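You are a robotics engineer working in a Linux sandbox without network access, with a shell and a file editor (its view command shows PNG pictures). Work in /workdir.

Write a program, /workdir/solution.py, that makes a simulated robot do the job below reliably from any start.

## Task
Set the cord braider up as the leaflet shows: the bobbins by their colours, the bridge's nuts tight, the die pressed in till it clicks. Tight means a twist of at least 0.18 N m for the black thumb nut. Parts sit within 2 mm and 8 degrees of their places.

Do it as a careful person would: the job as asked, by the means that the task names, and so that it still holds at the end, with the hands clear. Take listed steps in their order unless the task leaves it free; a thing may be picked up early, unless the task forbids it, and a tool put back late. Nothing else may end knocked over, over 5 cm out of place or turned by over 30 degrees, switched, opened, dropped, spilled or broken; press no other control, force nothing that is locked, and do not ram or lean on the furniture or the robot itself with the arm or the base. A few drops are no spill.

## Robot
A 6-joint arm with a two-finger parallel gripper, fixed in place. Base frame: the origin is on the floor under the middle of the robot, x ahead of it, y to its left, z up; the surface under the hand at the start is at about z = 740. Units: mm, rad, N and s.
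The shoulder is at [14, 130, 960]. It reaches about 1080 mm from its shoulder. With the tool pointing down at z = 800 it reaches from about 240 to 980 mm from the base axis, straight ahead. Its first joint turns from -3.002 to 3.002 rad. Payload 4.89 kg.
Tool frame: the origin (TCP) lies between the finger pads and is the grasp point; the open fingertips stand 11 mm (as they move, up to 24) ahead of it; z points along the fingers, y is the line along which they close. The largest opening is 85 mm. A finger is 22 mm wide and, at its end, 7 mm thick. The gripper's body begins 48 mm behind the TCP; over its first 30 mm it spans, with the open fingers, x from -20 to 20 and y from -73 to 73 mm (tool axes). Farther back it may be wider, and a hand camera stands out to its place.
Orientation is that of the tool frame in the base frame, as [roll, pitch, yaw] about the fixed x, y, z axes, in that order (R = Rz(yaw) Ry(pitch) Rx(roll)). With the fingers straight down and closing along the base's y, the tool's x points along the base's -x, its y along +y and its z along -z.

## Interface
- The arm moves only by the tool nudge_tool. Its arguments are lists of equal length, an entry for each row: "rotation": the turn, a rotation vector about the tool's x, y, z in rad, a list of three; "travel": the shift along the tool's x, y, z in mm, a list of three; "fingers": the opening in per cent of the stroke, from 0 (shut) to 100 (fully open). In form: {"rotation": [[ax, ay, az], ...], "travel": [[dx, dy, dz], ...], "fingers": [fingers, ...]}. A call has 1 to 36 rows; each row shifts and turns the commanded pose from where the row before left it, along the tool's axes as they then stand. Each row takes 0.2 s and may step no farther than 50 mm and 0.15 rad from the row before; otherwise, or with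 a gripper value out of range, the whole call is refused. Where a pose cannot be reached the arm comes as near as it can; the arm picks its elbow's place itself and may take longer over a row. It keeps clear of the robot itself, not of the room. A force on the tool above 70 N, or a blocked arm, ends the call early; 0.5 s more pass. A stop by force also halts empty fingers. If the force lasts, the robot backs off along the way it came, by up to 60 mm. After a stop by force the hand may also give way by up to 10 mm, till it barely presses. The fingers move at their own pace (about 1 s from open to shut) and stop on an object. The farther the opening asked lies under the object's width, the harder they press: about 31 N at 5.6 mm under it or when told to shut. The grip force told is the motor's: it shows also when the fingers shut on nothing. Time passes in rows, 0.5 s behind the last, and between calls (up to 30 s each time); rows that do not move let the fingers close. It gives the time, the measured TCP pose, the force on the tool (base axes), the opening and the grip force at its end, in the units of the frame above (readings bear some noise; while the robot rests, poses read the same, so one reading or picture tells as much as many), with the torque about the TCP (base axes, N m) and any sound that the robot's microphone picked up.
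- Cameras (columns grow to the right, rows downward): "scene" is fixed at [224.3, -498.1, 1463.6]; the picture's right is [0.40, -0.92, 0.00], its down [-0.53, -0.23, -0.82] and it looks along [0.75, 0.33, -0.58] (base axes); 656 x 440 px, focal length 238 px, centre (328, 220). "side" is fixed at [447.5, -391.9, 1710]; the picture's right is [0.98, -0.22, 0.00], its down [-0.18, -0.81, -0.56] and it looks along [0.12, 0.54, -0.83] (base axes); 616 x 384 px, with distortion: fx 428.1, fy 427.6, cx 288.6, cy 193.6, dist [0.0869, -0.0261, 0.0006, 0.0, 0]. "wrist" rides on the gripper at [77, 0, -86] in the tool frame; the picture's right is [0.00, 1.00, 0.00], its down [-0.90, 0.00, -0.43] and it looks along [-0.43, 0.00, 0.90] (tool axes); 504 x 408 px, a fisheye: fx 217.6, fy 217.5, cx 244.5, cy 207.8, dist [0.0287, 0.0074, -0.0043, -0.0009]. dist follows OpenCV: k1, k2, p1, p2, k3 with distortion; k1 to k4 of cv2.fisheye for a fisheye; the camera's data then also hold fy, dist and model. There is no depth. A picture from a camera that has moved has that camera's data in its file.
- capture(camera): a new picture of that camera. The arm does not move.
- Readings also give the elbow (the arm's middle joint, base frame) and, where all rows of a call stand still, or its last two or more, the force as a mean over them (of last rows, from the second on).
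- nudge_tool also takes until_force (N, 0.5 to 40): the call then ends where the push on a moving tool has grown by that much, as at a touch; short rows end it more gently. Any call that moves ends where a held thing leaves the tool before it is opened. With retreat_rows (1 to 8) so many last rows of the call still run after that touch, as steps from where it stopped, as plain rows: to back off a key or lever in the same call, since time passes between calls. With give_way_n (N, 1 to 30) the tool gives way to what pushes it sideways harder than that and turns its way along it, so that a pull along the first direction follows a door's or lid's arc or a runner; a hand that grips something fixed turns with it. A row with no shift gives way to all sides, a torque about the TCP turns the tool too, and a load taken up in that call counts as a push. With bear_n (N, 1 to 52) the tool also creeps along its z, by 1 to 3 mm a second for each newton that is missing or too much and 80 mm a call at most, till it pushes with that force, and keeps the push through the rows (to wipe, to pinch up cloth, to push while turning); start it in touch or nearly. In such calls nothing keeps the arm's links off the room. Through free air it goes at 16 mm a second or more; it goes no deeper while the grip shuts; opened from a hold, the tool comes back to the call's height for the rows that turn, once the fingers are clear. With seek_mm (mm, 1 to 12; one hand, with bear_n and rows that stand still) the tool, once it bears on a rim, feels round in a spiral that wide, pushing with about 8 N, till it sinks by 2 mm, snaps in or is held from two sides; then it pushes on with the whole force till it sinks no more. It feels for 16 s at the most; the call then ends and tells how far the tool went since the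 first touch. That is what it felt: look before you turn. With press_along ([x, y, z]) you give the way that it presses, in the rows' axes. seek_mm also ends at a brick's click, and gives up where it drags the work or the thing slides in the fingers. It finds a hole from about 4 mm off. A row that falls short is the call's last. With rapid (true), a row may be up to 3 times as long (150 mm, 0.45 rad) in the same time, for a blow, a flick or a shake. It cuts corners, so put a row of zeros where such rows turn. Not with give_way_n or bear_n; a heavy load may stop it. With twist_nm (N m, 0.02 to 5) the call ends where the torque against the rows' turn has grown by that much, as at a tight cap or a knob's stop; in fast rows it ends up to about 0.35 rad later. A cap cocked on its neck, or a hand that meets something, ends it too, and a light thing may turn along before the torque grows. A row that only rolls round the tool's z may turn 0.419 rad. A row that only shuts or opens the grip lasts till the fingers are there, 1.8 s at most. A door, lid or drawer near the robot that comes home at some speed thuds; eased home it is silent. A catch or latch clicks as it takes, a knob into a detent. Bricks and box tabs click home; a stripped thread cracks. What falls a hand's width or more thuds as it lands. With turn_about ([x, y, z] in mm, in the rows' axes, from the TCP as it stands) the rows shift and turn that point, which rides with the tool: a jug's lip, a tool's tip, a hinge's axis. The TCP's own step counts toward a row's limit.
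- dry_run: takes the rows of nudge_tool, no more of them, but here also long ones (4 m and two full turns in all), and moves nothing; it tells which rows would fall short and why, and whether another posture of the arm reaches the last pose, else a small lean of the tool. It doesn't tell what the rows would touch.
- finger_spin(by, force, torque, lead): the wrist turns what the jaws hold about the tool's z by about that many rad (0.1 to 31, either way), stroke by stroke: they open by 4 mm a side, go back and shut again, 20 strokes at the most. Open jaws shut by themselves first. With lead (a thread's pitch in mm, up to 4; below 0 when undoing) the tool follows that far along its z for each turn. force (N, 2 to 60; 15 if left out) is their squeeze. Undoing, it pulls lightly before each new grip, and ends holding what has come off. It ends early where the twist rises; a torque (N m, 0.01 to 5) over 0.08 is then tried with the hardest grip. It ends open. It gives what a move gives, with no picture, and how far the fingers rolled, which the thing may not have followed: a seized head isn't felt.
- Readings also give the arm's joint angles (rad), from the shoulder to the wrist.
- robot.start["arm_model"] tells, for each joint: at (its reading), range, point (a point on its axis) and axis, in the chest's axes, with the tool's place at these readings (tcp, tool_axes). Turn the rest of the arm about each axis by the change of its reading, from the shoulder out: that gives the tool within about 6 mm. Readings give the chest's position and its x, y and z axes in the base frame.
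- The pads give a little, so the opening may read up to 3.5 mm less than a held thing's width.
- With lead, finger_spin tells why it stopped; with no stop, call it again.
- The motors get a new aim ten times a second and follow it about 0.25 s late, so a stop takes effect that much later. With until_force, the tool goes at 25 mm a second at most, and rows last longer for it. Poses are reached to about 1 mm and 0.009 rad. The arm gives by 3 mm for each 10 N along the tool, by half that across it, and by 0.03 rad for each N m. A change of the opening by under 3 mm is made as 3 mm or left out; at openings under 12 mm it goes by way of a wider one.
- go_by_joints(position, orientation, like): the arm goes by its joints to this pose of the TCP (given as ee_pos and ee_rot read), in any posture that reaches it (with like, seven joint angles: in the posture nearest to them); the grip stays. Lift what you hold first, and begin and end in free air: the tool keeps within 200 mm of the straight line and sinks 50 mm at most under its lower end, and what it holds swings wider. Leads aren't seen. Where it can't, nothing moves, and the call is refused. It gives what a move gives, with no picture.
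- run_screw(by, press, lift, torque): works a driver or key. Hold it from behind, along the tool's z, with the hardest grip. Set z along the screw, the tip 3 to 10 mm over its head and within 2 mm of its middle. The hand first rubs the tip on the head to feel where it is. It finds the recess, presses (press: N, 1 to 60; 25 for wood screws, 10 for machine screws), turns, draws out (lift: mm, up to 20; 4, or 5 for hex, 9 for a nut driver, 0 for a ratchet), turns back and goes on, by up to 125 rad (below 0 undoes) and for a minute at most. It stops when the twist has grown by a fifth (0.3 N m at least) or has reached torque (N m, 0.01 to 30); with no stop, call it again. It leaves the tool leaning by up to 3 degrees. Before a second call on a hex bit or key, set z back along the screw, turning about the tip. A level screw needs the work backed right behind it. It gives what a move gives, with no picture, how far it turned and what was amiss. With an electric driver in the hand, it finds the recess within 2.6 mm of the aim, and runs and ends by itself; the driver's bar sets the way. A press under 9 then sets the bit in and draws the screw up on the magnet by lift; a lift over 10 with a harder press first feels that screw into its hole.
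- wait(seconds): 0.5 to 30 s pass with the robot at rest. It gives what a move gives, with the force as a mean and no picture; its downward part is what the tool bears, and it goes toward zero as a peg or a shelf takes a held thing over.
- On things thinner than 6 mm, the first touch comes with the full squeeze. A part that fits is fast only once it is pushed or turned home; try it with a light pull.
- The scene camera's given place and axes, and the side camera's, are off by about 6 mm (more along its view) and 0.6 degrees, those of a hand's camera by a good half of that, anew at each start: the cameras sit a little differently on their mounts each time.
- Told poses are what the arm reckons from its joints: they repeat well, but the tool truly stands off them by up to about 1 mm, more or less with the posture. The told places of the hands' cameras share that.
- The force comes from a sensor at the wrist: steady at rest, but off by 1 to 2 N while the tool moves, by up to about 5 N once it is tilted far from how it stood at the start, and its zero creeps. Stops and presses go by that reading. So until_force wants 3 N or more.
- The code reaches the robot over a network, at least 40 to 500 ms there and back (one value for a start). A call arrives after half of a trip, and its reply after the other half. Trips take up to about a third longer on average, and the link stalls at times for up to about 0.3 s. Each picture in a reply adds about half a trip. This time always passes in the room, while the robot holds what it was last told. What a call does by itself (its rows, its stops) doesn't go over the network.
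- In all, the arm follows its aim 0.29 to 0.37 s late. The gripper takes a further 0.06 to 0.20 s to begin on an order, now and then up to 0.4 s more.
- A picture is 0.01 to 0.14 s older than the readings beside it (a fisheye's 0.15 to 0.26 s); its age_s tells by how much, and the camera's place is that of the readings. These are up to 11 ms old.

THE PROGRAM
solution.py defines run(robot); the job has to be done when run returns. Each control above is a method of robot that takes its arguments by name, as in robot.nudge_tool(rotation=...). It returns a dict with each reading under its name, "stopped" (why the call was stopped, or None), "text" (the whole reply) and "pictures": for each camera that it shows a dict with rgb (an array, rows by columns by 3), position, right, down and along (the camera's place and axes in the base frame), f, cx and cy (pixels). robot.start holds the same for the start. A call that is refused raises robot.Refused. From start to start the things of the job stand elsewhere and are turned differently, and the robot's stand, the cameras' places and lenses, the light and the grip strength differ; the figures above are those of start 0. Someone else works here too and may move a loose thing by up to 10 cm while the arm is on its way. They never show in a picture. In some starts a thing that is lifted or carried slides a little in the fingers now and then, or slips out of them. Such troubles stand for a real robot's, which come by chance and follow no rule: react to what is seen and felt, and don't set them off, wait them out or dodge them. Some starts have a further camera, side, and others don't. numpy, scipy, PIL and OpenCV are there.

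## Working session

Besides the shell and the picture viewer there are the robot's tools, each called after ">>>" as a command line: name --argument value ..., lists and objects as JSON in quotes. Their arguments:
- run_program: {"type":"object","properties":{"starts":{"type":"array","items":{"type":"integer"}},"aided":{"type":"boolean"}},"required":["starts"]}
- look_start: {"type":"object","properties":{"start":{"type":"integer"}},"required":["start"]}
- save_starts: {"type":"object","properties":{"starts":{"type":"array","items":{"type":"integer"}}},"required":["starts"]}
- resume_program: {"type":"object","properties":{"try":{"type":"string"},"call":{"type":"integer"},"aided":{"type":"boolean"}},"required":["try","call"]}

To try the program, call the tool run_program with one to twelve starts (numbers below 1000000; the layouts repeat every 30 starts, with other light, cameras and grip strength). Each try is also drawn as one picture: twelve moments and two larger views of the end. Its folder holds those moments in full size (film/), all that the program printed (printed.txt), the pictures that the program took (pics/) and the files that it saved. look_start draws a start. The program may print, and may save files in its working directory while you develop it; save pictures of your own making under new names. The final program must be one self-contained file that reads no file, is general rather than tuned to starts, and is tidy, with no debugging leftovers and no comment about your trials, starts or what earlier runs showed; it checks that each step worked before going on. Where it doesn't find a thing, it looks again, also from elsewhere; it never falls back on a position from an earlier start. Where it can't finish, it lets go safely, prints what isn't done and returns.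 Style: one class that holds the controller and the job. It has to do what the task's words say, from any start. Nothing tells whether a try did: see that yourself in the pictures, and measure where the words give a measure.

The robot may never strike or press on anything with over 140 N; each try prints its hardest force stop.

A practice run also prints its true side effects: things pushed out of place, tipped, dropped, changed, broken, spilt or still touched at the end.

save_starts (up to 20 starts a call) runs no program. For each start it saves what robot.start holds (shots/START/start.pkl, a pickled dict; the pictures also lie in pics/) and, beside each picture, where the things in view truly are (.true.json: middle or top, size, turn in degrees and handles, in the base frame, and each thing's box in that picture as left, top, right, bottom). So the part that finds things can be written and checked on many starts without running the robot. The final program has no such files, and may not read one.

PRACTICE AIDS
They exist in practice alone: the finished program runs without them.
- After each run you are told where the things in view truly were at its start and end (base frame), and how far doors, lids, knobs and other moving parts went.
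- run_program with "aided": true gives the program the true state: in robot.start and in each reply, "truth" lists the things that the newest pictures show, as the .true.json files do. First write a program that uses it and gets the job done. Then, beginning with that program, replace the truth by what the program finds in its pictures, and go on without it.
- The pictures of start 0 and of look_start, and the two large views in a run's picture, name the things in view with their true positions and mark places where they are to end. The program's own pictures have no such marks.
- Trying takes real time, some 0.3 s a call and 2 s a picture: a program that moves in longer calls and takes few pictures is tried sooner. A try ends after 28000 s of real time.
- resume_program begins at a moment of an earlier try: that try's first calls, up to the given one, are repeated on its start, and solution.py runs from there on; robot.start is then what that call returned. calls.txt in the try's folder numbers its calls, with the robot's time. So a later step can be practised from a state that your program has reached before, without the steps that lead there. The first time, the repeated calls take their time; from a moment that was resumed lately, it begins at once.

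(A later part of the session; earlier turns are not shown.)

```bash
cd /workdir && cat dev.py; cat sh.py; cat off.py; ls runs; free -m
```

```text
# ======== development logging only
import pickle, time as _time, traceback
np.set_printoptions(suppress=True, precision=2, linewidth=220)
_KIND={'scarlet bobbin':'scarlet','ivory bobbin':'ivory','navy bobbin':'navy','lemon bobbin':'lemon','black thumb nut':'nut','braiding die':'die','die bridge':'bridge'}
class _Spy:
    def __init__(self, robot):
        self._r=robot; self.start=robot.start; self.Refused=robot.Refused; self.n=0; self.t=0; self.truth=robot.start.get('truth'); self.f=open('log.txt','w')
    def log(self,*a):
        print(f'[{self.n} {self.t:.0f}s]',*a,file=self.f,flush=True)
    def __getattr__(self,name):
        fn=getattr(self._r,name)
        def call(**k):
            self.n+=1
            try: r=fn(**k)
            except self.Refused as e:
                self.log('   REFUSED',name,e); raise
            self.t=r.get('time_s',self.t)
            if r.get('truth'): self.truth=r['truth']
            o={a:b for a,b in k.items() if a not in('rotation','travel','fingers')}
            if name not in('capture','wait') or r.get('heard'):
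                self.log('     .',name[:6],len(k.get('travel',[])),k.get('fingers',[''])[0] if 'fingers' in k else '',o or '','pos',np.array(r['ee_pos']),'F',np.array(r['contact_force']),'Tz',r['ft_torque'][2],'w',r['gripper_width'],'q6',r['joint angles'][-1],r.get('stopped') or '',('HEARD '+str(r['heard'])) if r.get('heard') else '', {a:r[a] for a in ('fingers rolled','strokes') if a in r} or '')
            return r
        return call
def _short(j,x):
    if isinstance(x,np.ndarray) and x.shape==(4,4):
        return f'{carry(np.linalg.inv(j.bench),x[:3,3]).round(1) if j.bench is not None else x[:3,3]}T{tilt_of(x):.0f}'
    if isinstance(x,Record):
        return '{'+' '.join(f'{a}={_short(j,b)}' for a,b in vars(x).items() if a in('kind','pose','tool','width','tilt','lift'))+'}'
    if isinstance(x,(tuple,list)): return '('+', '.join(_short(j,y) for y in x[:8])+')'
    if isinstance(x,float): return f'{x:.2f}'
    if isinstance(x,np.ndarray): return str(x.round(2)) if x.size<10 else f'arr{x.shape}'
    return str(x)
DROPS=0
SEED=0
class Dev(BraiderSetup):
    def follow(self,path,**o):
        if not hasattr(self,'rng'): self.rng=np.random.default_rng(int(abs(self.tool[:3,3].sum()*10))+SEED); self.dropped={}
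        if self.held and not o and len(path)>6 and self.stack[-1:]==['hover'] and self.rng.random()<DROPS*(2 if self.held.kind not in COLOURS else 1) and self.dropped.get(self.held.kind,0)<1:
            kind=self.held.kind; self.dropped[kind]=1; k=int(self.rng.integers(max(1,len(path)//3),len(path))); path=path[:36]
            poses=np.concatenate([self.aim[None],path]); st=np.linalg.inv(poses[:-1])@poses[1:]; k=min(k,len(path)-1)
            self.robot.log('   INJECT drop',kind,'row',k,'of',len(path),_short(self,path[k]))
            self.note(self.robot.nudge_tool(rotation=Rotation.from_matrix(st[:,:3,:3]).as_rotvec().tolist(),travel=st[:,:3,3].tolist(),fingers=[0.]*k+[(self.held.width+11)/.86]*(len(path)-k)))
            self.opening=self.held.width+11; self.held=None; self.aim=self.tool; raise RuntimeError('injected '+kind)
        return super().follow(path,**o)
    def sees(self,kind,pose,without=()):
        r=super().sees(kind,pose,without); v=self.unhidden([self.last],pose[:3,3],without); q=pose if r is None else r
        self.robot.log('     sees',kind,r is not None,f'{support(v,kind,q):.2f}',q[:3,3]-pose[:3,3],self.tr(kind,q)); return r
    def review(self):
        n=len(self.seated); seated=list(self.seated); k=len(self.shots); self.recent=[]; super().review()
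        self.robot.log('  review',n,len(self.seated),[f'{p.kind}{support(self.unhidden(self.recent[:3],p.pose[:3,3],[p]),p.kind,p.pose):.2f}' for p in seated])
    def __init__(self,robot):
        self.shots=[]; self.stack=[]; super().__init__(robot)
    def tr(self,kind,pose):
        c=[t for t in (self.robot.truth or []) if _KIND.get(t['name'])==kind]
        if not c: return ''
        t=min(c,key=lambda t:np.linalg.norm(np.array(t['centre'])-pose[:3,3]))
        return f"ERR{pose[:3,3]-np.array(t['centre'])} T{tilt_of(pose):.0f}/{t['tilt']}"
    def look(self):
        v=self.last=super().look(); self.recent=getattr(self,'recent',[])[-8:]+[v]
        self.shots.append(dict(n=self.robot.n,tag='/'.join(self.stack),rgb=v.rgb.astype(np.uint8),told=v.told,tool=v.tool,width=self.width,lens=(v.f,v.fy,v.cx,v.cy,v.dist),truth=self.robot.truth,
            held=self.held and (self.held.kind,self.held.grip.copy()),loose=[(p.kind,p.pose.copy()) for p in self.loose],seated=[(p.kind,p.pose.copy()) for p in self.seated]))
        return v
    def dump(self):
        pickle.dump(dict(shots=self.shots,bench=self.bench,mount=self.mount,cast=self.cast,furniture=self.furniture,shoulder=self.shoulder),open('shots.pkl','wb'))
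def _wrap(name):
    base=getattr(BraiderSetup,name)
    def f(self,*a,**k):
        self.stack.append(name); self.dbg=None; c=_time.process_time(); ind=' '*len(self.stack)
        if name in('fit','set_down','make_way'): self.robot.log(ind+'>>',name,_short(self,a))
        try:
            r=base(self,*a,**k); x=''
            if name=='check_grip' and self.held: x=self.tr(self.held.kind,self.tool@self.held.grip)
            if name=='inspect': x=_short(self,a[0])+self.tr(a[0].kind,a[0].pose)
            if name=='plan_grasp' and r: x=self.tr(r.part.kind,r.pose)
            if name=='is_seated': x=self.tr(a[0],a[1])
            if name=='take_stock': x=f'N={len(self.loose)+len(self.seated)}'+' '.join(f'\n      {_short(self,p)} {getattr(p,"match",0):.2f} {self.tr(p.kind,p.pose)}' for p in self.loose)
            self.robot.log(ind+name,'->',_short(self,r),x,'' if self.dbg is None or name=='read_leaflet' else 'dbg '+_short(self,tuple(d if getattr(d,'shape',0)!=(4,4) else np.r_[d[:3,3],np.degrees(Rotation.from_matrix(d[:3,:3]).as_rotvec())] for d in self.dbg)),f'cpu{_time.process_time()-c:.0f}')
            self.dbg=None
            if name=='fit': self.dump()
            return r
        except RuntimeError as e:
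            self.robot.log(ind+name,'RAISED',e,_short(self,self.dbg) if self.dbg is not None else ''); self.dbg=None; raise
        finally: self.stack.pop()
    setattr(Dev,name,f)
for _n in 'find_braider read_leaflet take_stock look_round inspect pick plan_grasp plan_push check_grip lower set_down hover feel_in tighten press_home recover fit make_way'.split():
    if hasattr(BraiderSetup,_n): _wrap(_n)
def run(robot):
    j=Dev(_Spy(robot))
    try: j.run()
    except Exception: print(traceback.format_exc()[-900:]); j.robot.log(traceback.format_exc())
    j.dump(); print('calls',j.robot.n,'time',j.robot.t)
from core import *
import pickle, vis, sys
np.set_printoptions(suppress=True,precision=2,linewidth=200)
KIND={'scarlet bobbin':'scarlet','ivory bobbin':'ivory','navy bobbin':'navy','lemon bobbin':'lemon','black thumb nut':'nut','braiding die':'die','die bridge':'bridge'}
def load(run):
    import glob
    return pickle.load(open(glob.glob(f'/workdir/runs/{run}')[0]+'/shots.pkl','rb'))
def view(d,s):
    f,fy,cx,cy,dist=s['lens']; v=Record(rgb=s['rgb'].astype(np.float32),told=s['told'],pose=s['told']@d['mount'],f=f,fy=fy,cx=cx,cy=cy,fisheye=True,dist=dist,layers={},tool=s['tool'],cast=d['cast'])
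    mask_hand(v,v.tool,s['width']); return v
def shot(d,n): return min(d['shots'],key=lambda s:abs(s['n']-n))
def truth(s,kind,near):
    c=[t for t in s['truth'] or [] if KIND.get(t['name'])==kind]
    return min(c,key=lambda t:np.linalg.norm(np.array(t['centre'])-near)) if c else None
def crop(v,pt,half=50,z=4,draw=(),gamma=1):
    c=project(v,np.asarray(pt,float)[None])[0]; x,y=int(c[0]),int(c[1]); im=np.pad(v.rgb,((300,300),(300,300),(0,0)))[y-half+300:y+half+300,x-half+300:x+half+300]
    im=(255*(np.clip(im,0,255)/255)**gamma).astype(np.uint8); im=vis.up(im,z)
    for kind,pose,col in draw:
        eye=carry(np.linalg.inv(pose),v.pose[:3,3])[None]; si,no,le,sil=outline(SHAPES[kind],eye); px=lens(v,si[0]@pose[:3,:3].T@v.pose[:3,:3])
        for p,l in zip(px,le[0]):
            if l>0: cv2.circle(im,(int((p[0]-x+half+.5)*z),int((p[1]-y+half+.5)*z)),1,col,-1)
    return im
from core import *
import pickle, cal, vis, time, sys
np.set_printoptions(suppress=True,precision=2,linewidth=200)
C2=pickle.load(open('calib2.pkl','rb'))
KIND={'scarlet bobbin':'scarlet','ivory bobbin':'ivory','navy bobbin':'navy','lemon bobbin':'lemon','black thumb nut':'nut','braiding die':'die','die bridge':'bridge'}
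class R: pass
def job(s):
    r=R(); r.start=pickle.load(open(f'shots/{s}/start.pkl','rb')); j=BraiderSetup(r)
    d=pickle.load(open(cal.surveys()[s],'rb')); disc,j.mount=C2[s]; j.bench=shifted(disc,-Z*disc[2,3]); vs=[]
    for c in d['views']:
        v=make_view(c); v.pose=v.told@j.mount; v.tool=frame(c['ee_pos'],Rotation.from_euler('xyz',c['ee_rot']).as_matrix()); mask_hand(v,v.tool,85); vs.append(v)
    j.views=[vs[i] for i in (3,2,1,0,4,5,6,7)]; j.take_cast(); j.tour=lambda st:[]
    j.truth=[(KIND.get(t['name'],t['name']),np.array(t['centre']),t['tilt'],t['yaw']) for t in d['truth']]
    return j
def loc(j,p): return carry(np.linalg.inv(j.bench),p)
003_start1
004_start0
005_start0
006_start0
007_start0
008_start0
009_start0
010_start0
011_start0
012_start0
013_start0
014_start1
014_start19
014_start2
014_start28
015_start0
015_start10
015_start11
015_start12
015_start13
015_start3
015_start4
015_start5
015_start6
015_start7
015_start8
015_start9
016_start14
016_start15
016_start16
016_start17
016_start18
016_start20
016_start21
017_start22
017_start23
017_start24
017_start25
017_start26
017_start27
017_start29
018_start0
018_start14
018_start24
018_start4
019_start0
020_start0
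020_start12
020_start16
020_start19
020_start22
020_start23
020_start24
020_start27
020_start28
020_start4
               total        used        free      shared  buff/cache   available
Mem:            3984         343        3380          13         484        3641
Swap:              0           0           0
```

```bash
cd /workdir && sed -n 398,425p a_head.py; grep -v '     \. ' runs/020_start28/log.txt | cut -c1-220 | head -150
```

```text
    poses[..., 2, 3] = np.maximum(poses[..., 2, 3], TABLE + reach_down(kind, poses))
    merits = merit(views, kind, poses.reshape(-1, 4, 4), .8 * size).reshape(poses.shape[:2])
    seeds = poses[np.arange(len(poses)), merits.argmax(1)]
    best = refine(views, kind, seeds[0], freedom(.6 * size * np.eye(3)))
    length = sum(evidence(view, kind, best[0][None], .5)[0][0] for view in views)
    best, tried = (best[0], best[1] + .02 * length), []
    for seed in seeds[np.argsort(-merits.max(1))]:
        if len(tried) < 3 and all(seed[:3, 2] @ axis < .8 for axis in tried):
            tried.append(seed[:3, 2])
            fit = refine(views, kind, seed, freedom(.5 * size * np.eye(3), .17 * seed[:3, :2].T))
            if fit[1] > best[1] and fit[0][2, 3] - reach_down(kind, fit[0]) > TABLE - 4:
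                best = fit
    return shifted(best[0], Z * max(TABLE + reach_down(kind, best[0]) - best[0][2, 3], 0))


def fit_bridge(views, points):
    """Pose of the bridge from points that look like its paint."""
    random, size = np.random.default_rng(0), SHAPES['bridge'].size
    starts, ends = points[random.integers(len(points), size=(2, 200))]
    rays = points - starts[:, None]
    near = np.linalg.norm(np.cross(rays, unit(ends - starts + .1)[:, None]), axis=-1) < 15
    points = points[near[near.sum(1).argmax()]]
    along = np.linalg.svd(points - points.mean(0), full_matrices=False)[2][0]
    across = unit(np.cross(Z, along))
    pose = frame(points.mean(0), np.c_[along, across, np.cross(along, across)])
    slides, rises, rolls = lattice(np.arange(-60, 61, 6), (-6, -3, 0, 3), np.radians(np.arange(-60, 91, 30))).T
    seeds = pose @ frame(np.outer(slides, X) + np.outer(rises, Z), turn(np.outer(rolls, X)))
    seed = seeds[merit(views, 'bridge', seeds, size[2] / 2).argmax()]
[24 32s]  find_braider -> None   cpu2
[24 32s]  read_leaflet -> (navy, lemon, ivory, scarlet, lemon, navy, scarlet, ivory)   cpu0
[24 32s]  take_stock -> None N=12
      {kind=scarlet pose=[170.9 304.3 768.2]T0} 0.85 ERR[-0.31  0.38  0.18] T0/0 
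      {kind=scarlet pose=[-147.2   72.4  768. ]T0} 0.79 ERR[-0.67  0.83  0.  ] T0/0 
      {kind=ivory pose=[-216.2  257.5  768.2]T0} 0.73 ERR[0.47 0.   0.23] T0/0 
      {kind=ivory pose=[109.1 162.5 773.3]T18} 0.69 ERR[-1.31 -0.34  2.3 ] T18/18 
      {kind=navy pose=[232.9 189.5 768.6]T0} 0.84 ERR[-0.43  0.49  0.56] T0/0 
      {kind=navy pose=[-206.4  103.2  768. ]T0} 0.80 ERR[-0.84  0.75  0.  ] T0/0 
      {kind=lemon pose=[-53.7 266.1 775.7]T0} 0.81 ERR[ 0.01  0.5  -0.34] T0/0 
      {kind=lemon pose=[ 40.6 151.  769. ]T0} 0.78 ERR[-0.84  0.21  1.03] T0/0 
      {kind=bridge pose=[   0.1 -192.8  762. ]T0} 0.00 ERR[-0.7   0.49  0.  ] T0/0 
      {kind=nut pose=[  10.1 -292.9  747. ]T0} 0.79 ERR[-0.87  0.37  0.  ] T0/0 
      {kind=nut pose=[-121.  -280.2  747. ]T0} 0.77 ERR[-0.91 -0.78 -2.  ] T0/15 
      {kind=die pose=[  82.9 -283.   749. ]T0} 0.76 ERR[-0.   -0.83  0.  ] T0/0  cpu11
[24 32s]  >> fit (scarlet, [-68.4  28.3 820. ]T0)
[24 32s]   plan_grasp -> {pose=[-147.2   72.4  768. ]T0 tool=[-147.2   72.4  793.4]T180 width=30 lift=50 tilt=0.00} ERR[-0.67  0.83  0.  ] T0/0  cpu0
[28 38s]      sees scarlet True 0.69 [ 0.44 -0.3   0.18] ERR[-0.24  0.53  0.18] T0/0
[33 49s]   pick -> None   cpu0
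[36 55s]    check_grip -> False ERR[ 0.11  0.04 -0.81] T0/0  cpu39
[37 116s]   hover -> [-68.4  28.3 820. ]T0   cpu39
[38 120s]   lower -> -0.32   cpu0
[42 125s]      sees scarlet True 0.70 [-0.22 -0.02 -0.09] ERR[-0.15 -0.33 -0.09] T0/0
[42 125s]  fit -> None   cpu40
[42 125s]  >> fit (scarlet, [ 28.3 -68.4 820. ]T0)
[42 125s]   plan_grasp -> {pose=[170.9 304.3 768.2]T0 tool=[163.8 298.3 804.8]T148 width=30 lift=20 tilt=0.00} ERR[-0.31  0.38  0.18] T0/0  cpu1
[46 134s]      sees scarlet True 0.80 [-0.04 -0.2  -0.2 ] ERR[-0.35  0.18 -0.02] T0/0
[52 148s]   pick -> None   cpu0
[55 156s]    check_grip -> False ERR[-0.84  0.34 -0.63] T0/0  cpu0
[57 160s]   hover -> [ 28.3 -68.4 820. ]T0   cpu0
[58 164s]   lower -> -0.50   cpu0
[62 169s]      sees scarlet True 0.76 [-0.14  0.33 -0.4 ] ERR[-1.5   0.22 -0.4 ] T0/0
[62 169s]  fit -> None   cpu1
[62 169s]  >> fit (ivory, [-28.3  68.4 820. ]T0)
[62 169s]   plan_grasp -> {pose=[-216.2  257.5  768.2]T0 tool=[-216.2  257.5  793.6]T180 width=30 lift=50 tilt=0.00} ERR[0.47 0.   0.23] T0/0  cpu0
[65 175s]      sees ivory True 0.55 [-1.2   0.17 -0.41] ERR[-0.73  0.17 -0.19] T0/0
[69 184s]   pick -> None   cpu0
[72 189s]    check_grip -> False ERR[ 0.31  1.41 -0.89] T0/0  cpu0
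[74 192s]   hover -> [-28.3  68.4 820. ]T0   cpu0
[75 197s]   lower -> -0.19   cpu0
[79 202s]      sees ivory True 0.49 [-0.61  0.03 -0.06] ERR[-0.45  0.73 -0.06] T0/0
[79 202s]  fit -> None   cpu0
[79 202s]  >> fit (ivory, [ 68.4 -28.3 820. ]T0)
[89 222s]   inspect -> None {kind=ivory pose=[110.4 162.7 771.3]T19}ERR[-0.01 -0.18  0.31] T19/18  cpu1
[89 222s]   plan_grasp -> {pose=[110.4 162.7 771.3]T19 tool=[110.4 153.2 794.8]T154 width=30 lift=50 tilt=0.00} ERR[-0.01 -0.18  0.31] T19/18  cpu0
[92 227s]      sees ivory True 0.70 [ 0.92 -0.12 -0.13] ERR[ 0.91 -0.3   0.18] T19/18
[96 237s]   pick -> None   cpu0
[99 245s]    check_grip -> False ERR[-0.32 -0.35 -0.02] T0/1  cpu0
[101 248s]   hover -> [ 68.4 -28.3 820. ]T0   cpu0
[102 253s]   lower -> 0.08   cpu0
[106 257s]      sees ivory True 0.60 [ 0.81 -0.14 -0.07] ERR[ 0.55 -0.24 -0.07] T0/0
[106 257s]  fit -> None   cpu1
[106 257s]  >> fit (navy, [ 68.4  28.3 820. ]T0)
[106 257s]   plan_grasp -> {pose=[232.9 189.5 768.6]T0 tool=[227.3 184.8 791.3]T140 width=30 lift=50 tilt=0.00} ERR[-0.43  0.49  0.56] T0/0  cpu0
[110 265s]      sees navy True 0.81 [-0.13 -0.6  -0.87] ERR[-0.56 -0.1  -0.31] T0/0
[113 271s]   pick RAISED the hand met something over the navy part 
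[114 274s]   recover -> None   cpu0
[133 304s]    take_stock -> None N=12
      {kind=navy pose=[231.  196.5 769.4]T5} 0.89 ERR[-0.32  0.51  1.36] T5/0 
      {kind=navy pose=[-206.4  103.2  768. ]T0} 0.79 ERR[-0.84  0.76  0.  ] T0/0 
      {kind=lemon pose=[-53.7 266.  775.6]T0} 0.80 ERR[ 0.05  0.38 -0.39] T0/0 
      {kind=lemon pose=[ 41.  150.5 768. ]T0} 0.77 ERR[-0.38 -0.25  0.  ] T0/0 
      {kind=bridge pose=[  -0.1 -192.9  762. ]T0} 0.00 ERR[-0.95  0.38  0.  ] T0/0 
      {kind=nut pose=[   9.9 -292.8  747. ]T0} 0.80 ERR[-1.03  0.46  0.  ] T0/0 
      {kind=nut pose=[-121.1 -280.4  747. ]T0} 0.76 ERR[-0.99 -1.01 -2.  ] T0/15 
      {kind=die pose=[  85.4 -284.1  750.6]T22} 0.75 ERR[ 2.44 -1.95  1.6 ] T22/0  cpu4
[133 304s]   look_round -> None   cpu5
[133 304s]   plan_grasp -> {pose=[-206.4  103.2  768. ]T0 tool=[-206.4  103.2  793.4]T180 width=30 lift=50 tilt=0.00} ERR[-0.84  0.76  0.  ] T0/0  cpu0
[137 316s]      sees navy True 0.69 [ 0.14 -0.26 -0.  ] ERR[-0.7  0.5 -0. ] T0/0
[142 328s]   pick -> None   cpu0
[145 334s]    check_grip -> False ERR[ 0.02 -0.76  0.3 ] T0/1  cpu0
[146 336s]   hover -> [ 68.4  28.3 820. ]T0   cpu0
[147 340s]   lower -> 0.40   cpu0
[151 344s]      sees navy True 0.67 [ 0.22 -0.19  0.02] ERR[ 0.03 -0.67  0.02] T0/0
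[151 344s]  fit -> None   cpu6
[151 344s]  >> fit (navy, [-28.3 -68.4 820. ]T0)
[161 358s]   inspect -> None {kind=navy pose=[231.8 195.9 768. ]T0}ERR[ 0.45 -0.07  0.  ] T0/0  cpu1
[161 358s]   plan_grasp -> {pose=[231.8 195.9 768. ]T0 tool=[222.1 186.2 792.4]T140 width=30 lift=50 tilt=0.00} ERR[ 0.45 -0.07  0.  ] T0/0  cpu0
[165 366s]      sees navy True 0.84 [-0.62  0.16 -0.59] ERR[-0.16  0.09 -0.59] T0/0
[168 371s]   pick RAISED the hand met something over the navy part 
[169 374s]   recover -> None   cpu0
[188 405s]    take_stock -> None N=12
      {kind=navy pose=[233.3 195.9 768. ]T0} 0.86 ERR[ 1.95 -0.07  0.  ] T0/0 
      {kind=lemon pose=[-53.6 266.1 775.5]T0} 0.80 ERR[ 0.08  0.48 -0.46] T0/0 
      {kind=lemon pose=[ 41.2 150.6 768. ]T0} 0.78 ERR[-0.19 -0.15  0.  ] T0/0 
      {kind=bridge pose=[   0.4 -193.   762. ]T0} 0.00 ERR[-0.46  0.29  0.  ] T0/0 
      {kind=nut pose=[-120.8 -279.3  749.1]T22} 0.79 ERR[-0.76  0.13  0.09] T22/15 
      {kind=nut pose=[   9.9 -293.   747. ]T0} 0.79 ERR[-1.    0.27  0.  ] T0/0 
      {kind=die pose=[  83.4 -283.5  749. ]T0} 0.74 ERR[ 0.44 -1.27  0.  ] T0/0  cpu4
[188 405s]   look_round -> None   cpu5
[188 405s]   plan_grasp -> {pose=[233.3 195.9 768. ]T0 tool=[225.  187.6 802.8]T138 width=30 lift=50 tilt=0.00} ERR[ 1.95 -0.07  0.  ] T0/0  cpu0
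[192 418s]      sees navy True 0.84 [-1.66  0.73 -1.15] ERR[ 0.29  0.66 -1.15] T0/0
[195 424s]   pick RAISED the hand met something over the navy part 
[195 424s]   recover -> None   cpu0
[214 455s]    take_stock -> None N=12
      {kind=navy pose=[233.2 196.  768. ]T0} 0.84 ERR[ 1.87 -0.02  0.  ] T0/0 
      {kind=lemon pose=[-53.8 265.9 776.1]T0} 0.80 ERR[-0.08  0.26  0.13] T0/0 
      {kind=lemon pose=[ 40.3 150.9 769.6]T0} 0.75 ERR[-1.08  0.15  1.56] T0/0 
      {kind=bridge pose=[   0.2 -193.   762. ]T0} 0.00 ERR[-0.65  0.31  0.  ] T0/0 
      {kind=nut pose=[-121.  -279.1  749.1]T22} 0.80 ERR[-0.95  0.29  0.09] T22/15 
      {kind=nut pose=[   9.8 -293.   747. ]T0} 0.80 ERR[-1.14  0.32  0.  ] T0/0 
      {kind=die pose=[  83.5 -283.7  749. ]T0} 0.72 ERR[ 0.59 -1.49  0.  ] T0/0  cpu4
[214 455s]   look_round -> None   cpu4
[214 455s]   plan_grasp -> {pose=[233.2 196.  768. ]T0 tool=[224.9 187.7 802.8]T138 width=30 lift=50 tilt=0.00} ERR[ 1.87 -0.02  0.  ] T0/0  cpu0
[218 468s]      sees navy True 0.85 [-1.6   0.7  -1.12] ERR[ 0.27  0.68 -1.12] T0/0
[221 473s]   pick RAISED the hand met something over the navy part 
[222 476s]   recover -> None   cpu0
[241 508s]    take_stock -> None N=12
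      {kind=navy pose=[233.6 196.  768. ]T0} 0.87 ERR[ 2.22 -0.02  0.  ] T0/0 
      {kind=lemon pose=[-53.8 266.1 775.6]T0} 0.80 ERR[-0.07  0.42 -0.39] T0/0 
      {kind=lemon pose=[ 40.9 150.6 768. ]T0} 0.78 ERR[-0.48 -0.2   0.  ] T0/0 
      {kind=bridge pose=[  -0.2 -192.9  762. ]T0} 0.00 ERR[-1.01  0.36  0.  ] T0/0 
      {kind=nut pose=[-121.1 -279.2  749.1]T22} 0.80 ERR[-1.    0.24  0.09] T22/15 
      {kind=nut pose=[   9.9 -293.3  747. ]T0} 0.78 ERR[-1.08  0.    0.  ] T0/0 
      {kind=die pose=[  83.5 -283.7  749. ]T0} 0.71 ERR[ 0.62 -1.48  0.  ] T0/0  cpu4
[241 508s]   look_round -> None   cpu5
[241 508s]   plan_grasp -> {pose=[233.6 196.  768. ]T0 tool=[225.3 187.6 802.8]T138 width=30 lift=50 tilt=0.00} ERR[ 2.22 -0.02  0.  ] T0/0  cpu0
[245 522s]      sees navy True 0.85 [-1.56  0.58 -1.2 ] ERR[ 0.66  0.56 -1.2 ] T0/0
[248 526s]   pick RAISED the hand met something over the navy part 
[249 529s]   recover -> None   cpu0
[268 561s]    take_stock -> None N=12
      {kind=navy pose=[233.  196.3 768. ]T0} 0.88 ERR[1.66 0.28 0.  ] T0/0 
      {kind=lemon pose=[-53.6 266.1 775.8]T0} 0.80 ERR[ 0.15  0.47 -0.17] T0/0 
      {kind=lemon pose=[ 40.6 150.9 769. ]T0} 0.75 ERR[-0.83  0.15  0.97] T0/0 
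      {kind=bridge pose=[   0.1 -192.8  762. ]T0} 0.00 ERR[-0.73  0.5   0.  ] T0/0 
      {kind=nut pose=[   9.9 -292.8  747. ]T0} 0.80 ERR[-1.03  0.5   0.  ] T0/0 
      {kind=nut pose=[-121.  -280.5  747. ]T0} 0.75 ERR[-0.91 -1.03 -2.  ] T0/15 
      {kind=die pose=[  83.5 -283.4  749. ]T0} 0.72 ERR[ 0.55 -1.17  0.  ] T0/0  cpu4
[268 561s]   look_round -> None   cpu4
[268 561s]   plan_grasp -> {pose=[233.  196.3 768. ]T0 tool=[224.7 188.  802.8]T138 width=30 lift=50 tilt=0.00} ERR[1.66 0.28 0.  ] T0/0  cpu0
[272 574s]      sees navy True 0.84 [-1.23  0.42 -1.01] ERR[ 0.44  0.69 -1.01] T0/0
[276 582s]   pick RAISED the navy part is not in the fingers 
[277 585s]   recover -> None   cpu0
[296 616s]    take_stock -> None N=12
      {kind=navy pose=[235.2 193.2 768. ]T0} 0.86 ERR[1.86 0.26 0.  ] T0/0 
      {kind=lemon pose=[-53.6 266.1 776. ]T0} 0.80 ERR[ 0.1   0.49 -0.  ] T0/0 
      {kind=lemon pose=[ 40.4 151.  769.6]T0} 0.75 ERR[-0.98  0.2   1.56] T0/0 
      {kind=bridge pose=[   0.2 -192.9  762. ]T0} 0.00 ERR[-0.62  0.38  0.  ] T0/0 
      {kind=nut pose=[   9.7 -292.8  747. ]T0} 0.81 ERR[-1.23  0.45  0.  ] T0/0 
      {kind=nut pose=[-120.9 -279.1  749.1]T22} 0.80 ERR[-0.8   0.36  0.13] T22/15 
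      {kind=die pose=[  83.4 -283.2  749. ]T0} 0.73 ERR[ 0.43 -1.05  0.  ] T0/0  cpu4
[296 616s]   look_round -> None   cpu4
[296 616s]   plan_grasp -> {pose=[235.2 193.2 768. ]T0 tool=[226.2 185.6 796.1]T140 width=30 lift=50 tilt=0.00} ERR[1.86 0.26 0.  ] T0/0  cpu0
[300 627s]      sees navy True 0.84 [-1.23  0.47 -1.11] ERR[ 0.63  0.73 -1.11] T0/0
[304 636s]   pick -> None   cpu0
[307 644s]    check_grip -> False ERR[ 0.71 -0.2  -1.07] T0/1  cpu0
[309 648s]   hover -> [-28.3 -68.4 820. ]T0   cpu0
[310 652s]   lower -> -0.88   cpu0
[314 656s]      sees navy True 0.65 [-0.54 -0.26 -0.95] ERR[-0.54 -0.3  -0.95] T0/0
[314 656s]  fit -> None   cpu25
```

```bash
cd /workdir && grep -n -B14 -A10 'stopped in row' runs/020_start16/log.txt | cut -c1-260 | head -80
```

```text
25-[24 40s]   plan_grasp -> {pose=[-144.6   30.5  768. ]T0 tool=[-144.6   30.5  793.4]T180 width=30 lift=50 tilt=0.00} ERR[-1.85  0.03  0.  ] T0/0  cpu0
26-[25 52s]      . nudge_ 4 100.0  pos [758.7  42.4 900.6] F [0.3 0.3 1. ] Tz 0.0 w 85.0 q6 -0.134   
27-[26 53s]      . nudge_ 4 47.674418604651166  pos [620.5 104.8 857.7] F [ 0.2  0.  -0.5] Tz 0.0 w 40.2 q6 -0.051   
28-[28 55s]      sees scarlet True 0.71 [ 0.27 -0.38  0.12] ERR[-1.58 -0.35  0.12] T0/0
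29-[29 58s]      . nudge_ 1 47.674418604651166  pos [620.8 104.8 826.1] F [-0.3  0.1  0.7] Tz 0.02 w 40.2 q6 -0.063   
30-[30 60s]      . nudge_ 1 47.674418604651166  pos [622.  103.8 825.1] F [-0.8  0.5  0.8] Tz 0.01 w 40.2 q6 -0.051   
31-[31 62s]      . nudge_ 1 47.674418604651166 {'until_force': 6} pos [621.6 104.  793.6] F [0.3 0.1 0.5] Tz 0.0 w 40.2 q6 -0.051   
32-[32 64s]      . nudge_ 1 0.0  pos [621.6 104.  793.7] F [0.4 0.2 0.5] Tz 0.01 w 30.1 q6 -0.051   
33-[33 95s]      . nudge_ 2 0.0 {'until_force': 20} pos [621.3 104.1 843. ] F [0.3 0.4 0. ] Tz -0.02 w 30.1 q6 -0.051   
34-[33 95s]   pick -> None   cpu46
35-[34 97s]      . nudge_ 6 0.0  pos [698.3 102.3 919.8] F [-0.3  0.8 -0.1] Tz 0.01 w 30.1 q6 -0.049   
36-[36 129s]    check_grip -> False ERR[-2.08 -0.6  -0.87] T0/0  cpu19
37-[37 161s]      . nudge_ 1 0.0  pos [696.9 103.  912.4] F [ 0.3  0.2 -0.1] Tz 0.01 w 30.1 q6 -0.049   
38-[37 161s]   hover -> [-68.4  28.3 820. ]T0   cpu41
39:[38 165s]      . nudge_ 2 0.0 {'until_force': 5} pos [697.8 102.5 845.5] F [1.4 0.4 1.4] Tz 0.03 w 30.1 q6 -0.049 stopped in row 2: the force on the tool changed by as much as was asked; the commanded pose now lies on the row's line, as far along as the too
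40-[38 165s]   lower -> -0.98   cpu0
41-[39 166s]      . nudge_ 1 47.674418604651166  pos [697.9 102.4 845.5] F [0.7 0.3 0.8] Tz 0.03 w 40.9 q6 -0.049   
42-[40 168s]      . nudge_ 2 47.674418604651166  pos [697.2 102.5 910.2] F [ 0.3  0.4 -0.5] Tz 0.0 w 40.9 q6 -0.049   
43-[42 170s]      sees scarlet True 0.70 [-0.02 -0.36 -0.  ] ERR[-1.66 -0.58 -0.  ] T0/0
44-[42 170s]  fit -> None   cpu87
45-[42 170s]  >> fit (scarlet, [ 28.3 -68.4 820. ]T0)
46-[42 170s]   plan_grasp -> {pose=[ 26.8 312.9 774.8]T0 tool=[ 26.8 311.4 800.1]T172 width=30 lift=50 tilt=0.00} ERR[-2.19 -0.73 -1.18] T0/0  cpu0
47-[43 176s]      . nudge_ 19 47.674418604651166  pos [792.4 377.9 863.7] F [0.  0.9 0.1] Tz 0.03 w 40.9 q6 -1.29   
48-[45 178s]      sees scarlet True 0.70 [0.97 0.2  0.13] ERR[-1.21 -0.53 -1.05] T0/0
49-[46 180s]      . nudge_ 1 47.674418604651166  pos [793.9 381.6 831.5] F [-0.1  0.3  0.6] Tz 0.02 w 40.9 q6 -1.297   
50-[47 182s]      . nudge_ 1 47.674418604651166  pos [793.8 381.6 832.6] F [0.2 0.4 0.1] Tz 0.01 w 40.9 q6 -1.285   
51-[48 184s]      . nudge_ 1 47.674418604651166 {'until_force': 6} pos [793.5 386.  800.2] F [0.3 0.7 0.5] Tz 0.03 w 40.9 q6 -1.279   
52-[49 186s]      . nudge_ 1 0.0  pos [793.5 385.9 800.4] F [0.5 0.7 0.9] Tz 0.03 w 29.7 q6 -1.279   
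53-[50 189s]      . nudge_ 2 0.0 {'until_force': 20} pos [793.7 386.2 850.6] F [0.  0.2 0. ] Tz 0.01 w 29.7 q6 -1.279   
54-[50 189s]   pick -> None   cpu0
55-[51 195s]      . nudge_ 23 0.0  pos [793.7   4.3 917.8] F [0.2 0.3 0.4] Tz 0.02 w 29.7 q6 -1.623   
56-[53 197s]    check_grip -> False ERR[-1.12 -0.11 -0.74] T0/0  cpu0
57-[54 199s]      . nudge_ 1 0.0  pos [793.7   4.2 911.6] F [0.  0.2 0.7] Tz 0.02 w 29.7 q6 -1.613   
58-[55 201s]      . nudge_ 1 0.0  pos [793.7   5.  911.8] F [0.7 0.3 0.6] Tz 0.03 w 29.7 q6 -1.618   
59-[55 201s]   hover -> [ 28.3 -68.4 820. ]T0   cpu0
60:[56 205s]      . nudge_ 2 0.0 {'until_force': 5} pos [794.8   4.8 844.4] F [0.6 0.9 1.2] Tz 0.04 w 29.7 q6 -1.618 stopped in row 2: the force on the tool changed by as much as was asked; the commanded pose now lies on the row's line, as far along as the too
61-[56 205s]   lower -> -1.35   cpu0
62-[57 207s]      . nudge_ 1 47.674418604651166  pos [793.8   4.7 844.7] F [0.2 0.5 0.1] Tz 0.02 w 40.2 q6 -1.618   
63-[58 209s]      . nudge_ 2 47.674418604651166  pos [792.5  -3.3 908.6] F [-0.5  0.8  0.4] Tz -0.01 w 40.2 q6 -1.63   
64-[60 210s]      sees scarlet True 0.69 [ 0.82 -0.04  0.08] ERR[-1.21 -1.02  0.08] T0/0
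65-[60 210s]  fit -> None   cpu1
66-[60 210s]  >> fit (ivory, [-28.3  68.4 820. ]T0)
67-[60 210s]   plan_grasp -> {pose=[132.8  91.8 768. ]T0 tool=[132.8  91.8 793.4]T180 width=30 lift=50 tilt=0.00} ERR[-2.4  -0.91  0.  ] T0/0  cpu0
68-[61 216s]      . nudge_ 16 47.674418604651166  pos [897.9 166.  858.7] F [0.  0.  0.6] Tz 0.02 w 40.2 q6 0.033   
69-[63 217s]      sees ivory True 0.60 [ 0.39 -0.    0.17] ERR[-2.01 -0.91  0.17] T0/0
70-[64 220s]      . nudge_ 1 47.674418604651166  pos [899.  166.1 825.6] F [-0.1 -0.1  0.5] Tz 0.01 w 40.2 q6 0.042   
71-[65 222s]      . nudge_ 1 47.674418604651166 {'until_force': 6} pos [899.1 166.2 793.8] F [0.5 0.4 0.9] Tz 0.01 w 40.2 q6 0.042   
72-[66 224s]      . nudge_ 1 0.0  pos [899.  166.2 793.7] F [0.6 0.4 0.9] Tz 0.02 w 30.1 q6 0.042   
73-[67 228s]      . nudge_ 2 0.0 {'until_force': 20} pos [898.8 166.2 843.6] F [-0.2  0.5 -0.6] Tz 0.0 w 30.1 q6 0.042   
74-[67 228s]   pick -> None   cpu0
75-[68 231s]      . nudge_ 12 0.0  pos [737.4 143.2 919.8] F [0.2 0.9 0.3] Tz 0.0 w 30.1 q6 -0.155   
76-[70 233s]    check_grip -> False ERR[-1.65 -0.85 -1.03] T0/0  cpu0
77-[71 235s]      . nudge_ 1 0.0  pos [737.7 142.1 912.8] F [-0.1  0.   0.2] Tz 0.03 w 30.1 q6 -0.166   
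78-[72 237s]      . nudge_ 1 0.0  pos [737.4 143.2 912.9] F [-0.2  0.3  0. ] Tz 0.02 w 30.1 q6 -0.155   
79-[72 237s]   hover -> [-28.3  68.4 820. ]T0   cpu0
80:[73 241s]      . nudge_ 2 0.0 {'until_force': 5} pos [737.8 143.1 845.7] F [-0.1 -0.3  0.9] Tz 0.01 w 30.1 q6 -0.155 stopped in row 2: the force on the tool changed by as much as was asked; the commanded pose now lies on the row's line, as far along as the 
81-[73 241s]   lower -> -0.93   cpu0
82-[74 243s]      . nudge_ 1 47.674418604651166  pos [737.7 143.6 845.6] F [-0.5 -0.1  0.5] Tz 0.02 w 40.9 q6 -0.155   
83-[75 244s]      . nudge_ 2 47.674418604651166  pos [737.4 143.6 910.1] F [-0.4  0.3 -0.4] Tz 0.0 w 41.3 q6 -0.155   
84-[77 246s]      sees ivory True 0.57 [0.39 0.06 0.17] ERR[-1.16 -1.15  0.17] T0/0
85-[77 246s]  fit -> None   cpu0
86-[77 246s]  >> fit (ivory, [ 68.4 -28.3 820. ]T0)
87-[77 246s]   plan_grasp -> {pose=[-122.1  262.9  776.9]T0 tool=[-122.1  262.9  802.3]T180 width=30 lift=50 tilt=0.00} ERR[-2.14 -0.59  0.9 ] T0/0  cpu0
88-[78 250s]      . nudge_ 9 47.674418604651166  pos [643.4 337.2 869.4] F [-0.1 -0.3  0.3] Tz 0.0 w 40.9 q6 -0.99   
89-[80 252s]      sees ivory True 0.61 [ 0.67 -0.33 -0.05] ERR[-1.47 -0.93  0.85] T0/0
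90-[81 254s]      . nudge_ 1 47.674418604651166  pos [644.1 337.3 833.8] F [0.4 0.2 0.3] Tz 0.03 w 40.9 q6 -0.99   
91-[82 256s]      . nudge_ 1 47.674418604651166 {'until_force': 6} pos [644.4 337.5 802.3] F [ 0.4 -0.2  0.8] Tz 0.02 w 40.9 q6 -0.99   
92-[83 259s]      . nudge_ 1 0.0  pos [644.4 337.5 802.5] F [ 0.  -0.1  1.4] Tz 0.0 w 29.7 q6 -0.981   
93-[84 262s]      . nudge_ 2 0.0 {'until_force': 20} pos [644.2 337.  851.6] F [ 0.1  0.3 -0.1] Tz 0.0 w 29.7 q6 -0.981   
94-[84 262s]   pick -> None   cpu0
95-[85 267s]      . nudge_ 21 0.0  pos [836.   47.  918.5] F [-0.6  0.1  0.1] Tz 0.01 w 29.7 q6 -1.344   
96-[87 269s]    check_grip -> False ERR[-1.24 -1.34  0.45] T0/0  cpu0
97-[88 271s]      . nudge_ 1 0.0  pos [834.   46.5 911.5] F [0.  0.1 0.4] Tz 0.01 w 29.7 q6 -1.333   
98-[88 271s]   hover -> [ 68.4 -28.3 820. ]T0   cpu0
99:[89 275s]      . nudge_ 2 0.0 {'until_force': 5} pos [835.1  46.  865.1] F [ 0.8 -0.5 -0.5] Tz 0.01 w 29.7 q6 -1.335 stopped in row 2: the force on the tool changed by as much as was asked; the commanded pose now lies on the row's line, as far along as the 
100-[89 275s]   lower -> 19.15   cpu0
101-[90 276s]      . nudge_ 1 47.674418604651166  pos [833.8  46.6 865.4] F [0.  0.4 0.6] Tz 0.01 w 40.2 q6 -1.333   
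102-[91 278s]      . nudge_ 2 47.674418604651166  pos [833.8  46.6 930.8] F [-0.4  0.3  0.2] Tz 0.0 w 40.2 q6 -1.333   
103-[93 280s]      sees ivory True 0.57 [0.29 0.4  0.18] ERR[-1.66 -0.57  0.18] T0/0
104-[93 280s]  fit -> None   cpu0
```

```bash
cd /workdir && grep -n -B8 -A5 'stopped in row 3' runs/020_start16/log.txt | grep -B8 -A5 -v 'as much as was asked' | cut -c1-330 | tail -32; cat runs/020_start16/printed.txt | cut -c1-300; echo; grep -E '^\[(11[0-4]|16[5-9]) ' runs/020_start28/log.txt | cut -c1-200
```

```text
343-[325 1028s]      . finger 0  {'by': 31, 'lead': 1, 'torque': 0.25, 'force': 15} pos [767.1 194.2 926. ] F [-0.7 -0.1  0.6] Tz 0.02 w 38.5 q6 2.684   {'fingers rolled': 15.533, 'strokes': 6}
344-[326 1096s]      . finger 0  {'by': 31, 'lead': 1, 'torque': 0.25, 'force': 15} pos [767.4 194.5 924.1] F [0.  0.9 0.4] Tz 0.02 w 38.5 q6 2.679   {'fingers rolled': 15.708, 'strokes': 6}
345-[327 1134s]      . finger 0  {'by': 31, 'lead': 1, 'torque': 0.25, 'force': 15} pos [767.3 194.4 923.7] F [-0.4  1.   0.4] Tz 0.01 w 38.5 q6 1.285 the twist at the wrist rose to the torque asked for  {'fingers rolled': 5.271, 'strokes': 4}
346-[328 1136s]      . nudge_ 2 43.02325581395349  pos [767.4 195.5 988.4] F [-0.7  0.4 -0.6] Tz 0.01 w 38.5 q6 1.286   
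347-[328 1136s]   tighten -> None   cpu0
348-[328 1136s]  fit -> None   cpu1
349-[328 1136s]  >> fit (die, [ -0.   0. 901.]T0)
350-[329 1139s]      . nudge_ 6 43.02325581395349  pos [766.3 -16.3 919.5] F [-15.7  23.4   5.1] Tz -0.42 w 37.4 q6 0.941   
351:[330 1141s]      . nudge_ 7 100.0  pos [763.3 -29.6 904.6] F [-0.1 -1.5 -1.5] Tz 0.03 w 68.2 q6 0.913 stopped in row 3: the force on the tool passed its limit at 90 N (the readings are from after the stop); the commanded pose is now the measured one  
352:[330 1141s]   inspect RAISED the arm stopped on its way (stopped in row 3: the force on the tool passed its limit at 90 N (the readings are from after the stop); the commanded pose is now the measured one) 
353-[330 1141s]   recover -> None   cpu0
354-[331 1146s]      . nudge_ 19 100.0  pos [ 801.8  268.3 1005.1] F [-0.6  1.1  1.1] Tz 0.01 w 85.0 q6 -0.703   
355-[334 1152s]      . nudge_ 12 100.0  pos [812.7 297.1 981.6] F [-0.5  1.   0.9] Tz 0.0 w 85.0 q6 0.902   
356-[337 1157s]      . nudge_ 6 100.0  pos [692.9 304.7 984.8] F [-0.5  0.5  0.4] Tz 0.02 w 85.0 q6 0.257   
357-[340 1162s]      . nudge_ 6 100.0  pos [ 712.5   73.4 1004. ] F [-0.5  1.1  0. ] Tz 0.01 w 85.0 q6 -0.094   
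Trying again: the arm stopped on its way (stopped in row 3: the force on the tool passed its limit at 90 N (the readings are from after the stop); the commanded pose is now the measured one)
The braider is set up.
calls 409 time 1300.4

[110 265s]      sees navy True 0.81 [-0.13 -0.6  -0.87] ERR[-0.56 -0.1  -0.31] T0/0
[111 267s]      . nudge_ 1 41.86046511627907  pos [1029.   346.4  815.5] F [-1.4  0.2 -0.1] Tz -0.06 w 35.6 q6 -0.452   
[112 268s]      . nudge_ 1 41.86046511627907  pos [1029.3  347.3  815.2] F [-1.9  0.5  0.2] Tz -0.1 w 35.6 q6 -0.452   
[113 271s]      . nudge_ 1 41.86046511627907 {'until_force': 6} pos [1040.7  364.7  803.2] F [-1.7  0.3  0. ] Tz -0.08 w 35.6 q6 -0.449 stopped in row 1: the arm was blocked (forearm on something outs
[113 271s]   pick RAISED the hand met something over the navy part 
[114 274s]      . nudge_ 2 41.86046511627907 {'until_force': 15} pos [1018.5  344.4  835.5] F [-1.1  0.7 -0.1] Tz -0.08 w 35.6 q6 -0.464   
[114 274s]   recover -> None   cpu0
[165 366s]      sees navy True 0.84 [-0.62  0.16 -0.59] ERR[-0.16  0.09 -0.59] T0/0
[166 368s]      . nudge_ 1 41.86046511627907  pos [1024.8  348.2  822.7] F [-2.2  0.4  0.2] Tz -0.11 w 36.0 q6 -0.543   
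[167 369s]      . nudge_ 1 41.86046511627907  pos [1024.5  349.5  821.1] F [-2.3  0.6 -0.1] Tz -0.14 w 36.0 q6 -0.543   
[168 371s]      . nudge_ 1 41.86046511627907 {'until_force': 6} pos [1028.7  356.5  815.8] F [-1.9  0.8  0.5] Tz -0.13 w 36.0 q6 -0.538 stopped in row 1: the arm was blocked (forearm on something outs
[168 371s]   pick RAISED the hand met something over the navy part 
[169 374s]      . nudge_ 2 41.86046511627907 {'until_force': 15} pos [1008.5  333.   850.2] F [-1.7  1.3 -0.6] Tz -0.16 w 36.0 q6 -0.557   
[169 374s]   recover -> None   cpu0
```

```bash
cd /workdir && grep -E '^\[(113|168|195|221|248|276) ' runs/020_start28/log.txt | cut -c1-420 | grep nudge; ls runs/020_start16 runs/020_start16/pics | head -20; sed -n 325,332p runs/020_start16/calls.txt | cut -c1-1200
```

```text
[113 271s]      . nudge_ 1 41.86046511627907 {'until_force': 6} pos [1040.7  364.7  803.2] F [-1.7  0.3  0. ] Tz -0.08 w 35.6 q6 -0.449 stopped in row 1: the arm was blocked (forearm on something outside); the commanded pose is now the measured one  
[168 371s]      . nudge_ 1 41.86046511627907 {'until_force': 6} pos [1028.7  356.5  815.8] F [-1.9  0.8  0.5] Tz -0.13 w 36.0 q6 -0.538 stopped in row 1: the arm was blocked (forearm on something outside); the commanded pose is now the measured one  
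[195 424s]      . nudge_ 1 41.86046511627907 {'until_force': 6} pos [1028.7  358.5  844.3] F [-1.7  0.6 -0.4] Tz -0.13 w 36.0 q6 -0.52 stopped in row 1: the arm was blocked; the commanded pose is now the measured one  
[221 473s]      . nudge_ 1 41.86046511627907 {'until_force': 6} pos [1031.9  359.9  830.6] F [-3.1  1.2  1.3] Tz -0.21 w 36.0 q6 -0.522 stopped in row 1: the arm was blocked (forearm on something outside); the commanded pose is now the measured one  
[248 526s]      . nudge_ 1 41.86046511627907 {'until_force': 6} pos [1028.1  352.1  834.7] F [-1.9  0.2  0.4] Tz -0.11 w 35.2 q6 -0.532 stopped in row 1: the arm was blocked (forearm on something outside); the commanded pose is now the measured one  
[276 582s]      . nudge_ 1 0.0  pos [1041.9  378.1  822.3] F [-1.9  0.2  0.4] Tz -0.09 w 0.0 q6 -0.511   
runs/020_start16:
calls.txt
film
film.png
log.txt
pics
printed.txt
shots.pkl
solution.py

runs/020_start16/pics:
000_scene.json
000_scene.png
000_side.json
000_side.png
000_wrist.json
000_wrist.png
004_wrist.json
004_wrist.png
008_wrist.json
325 1027.5 s finger_spin
326 1095.8 s finger_spin
327 1134.5 s finger_spin
328 1136.2 s nudge_tool
329 1139.4 s nudge_tool
330 1141.0 s nudge_tool
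331 1146.1 s nudge_tool
332 1147.7 s wait
```

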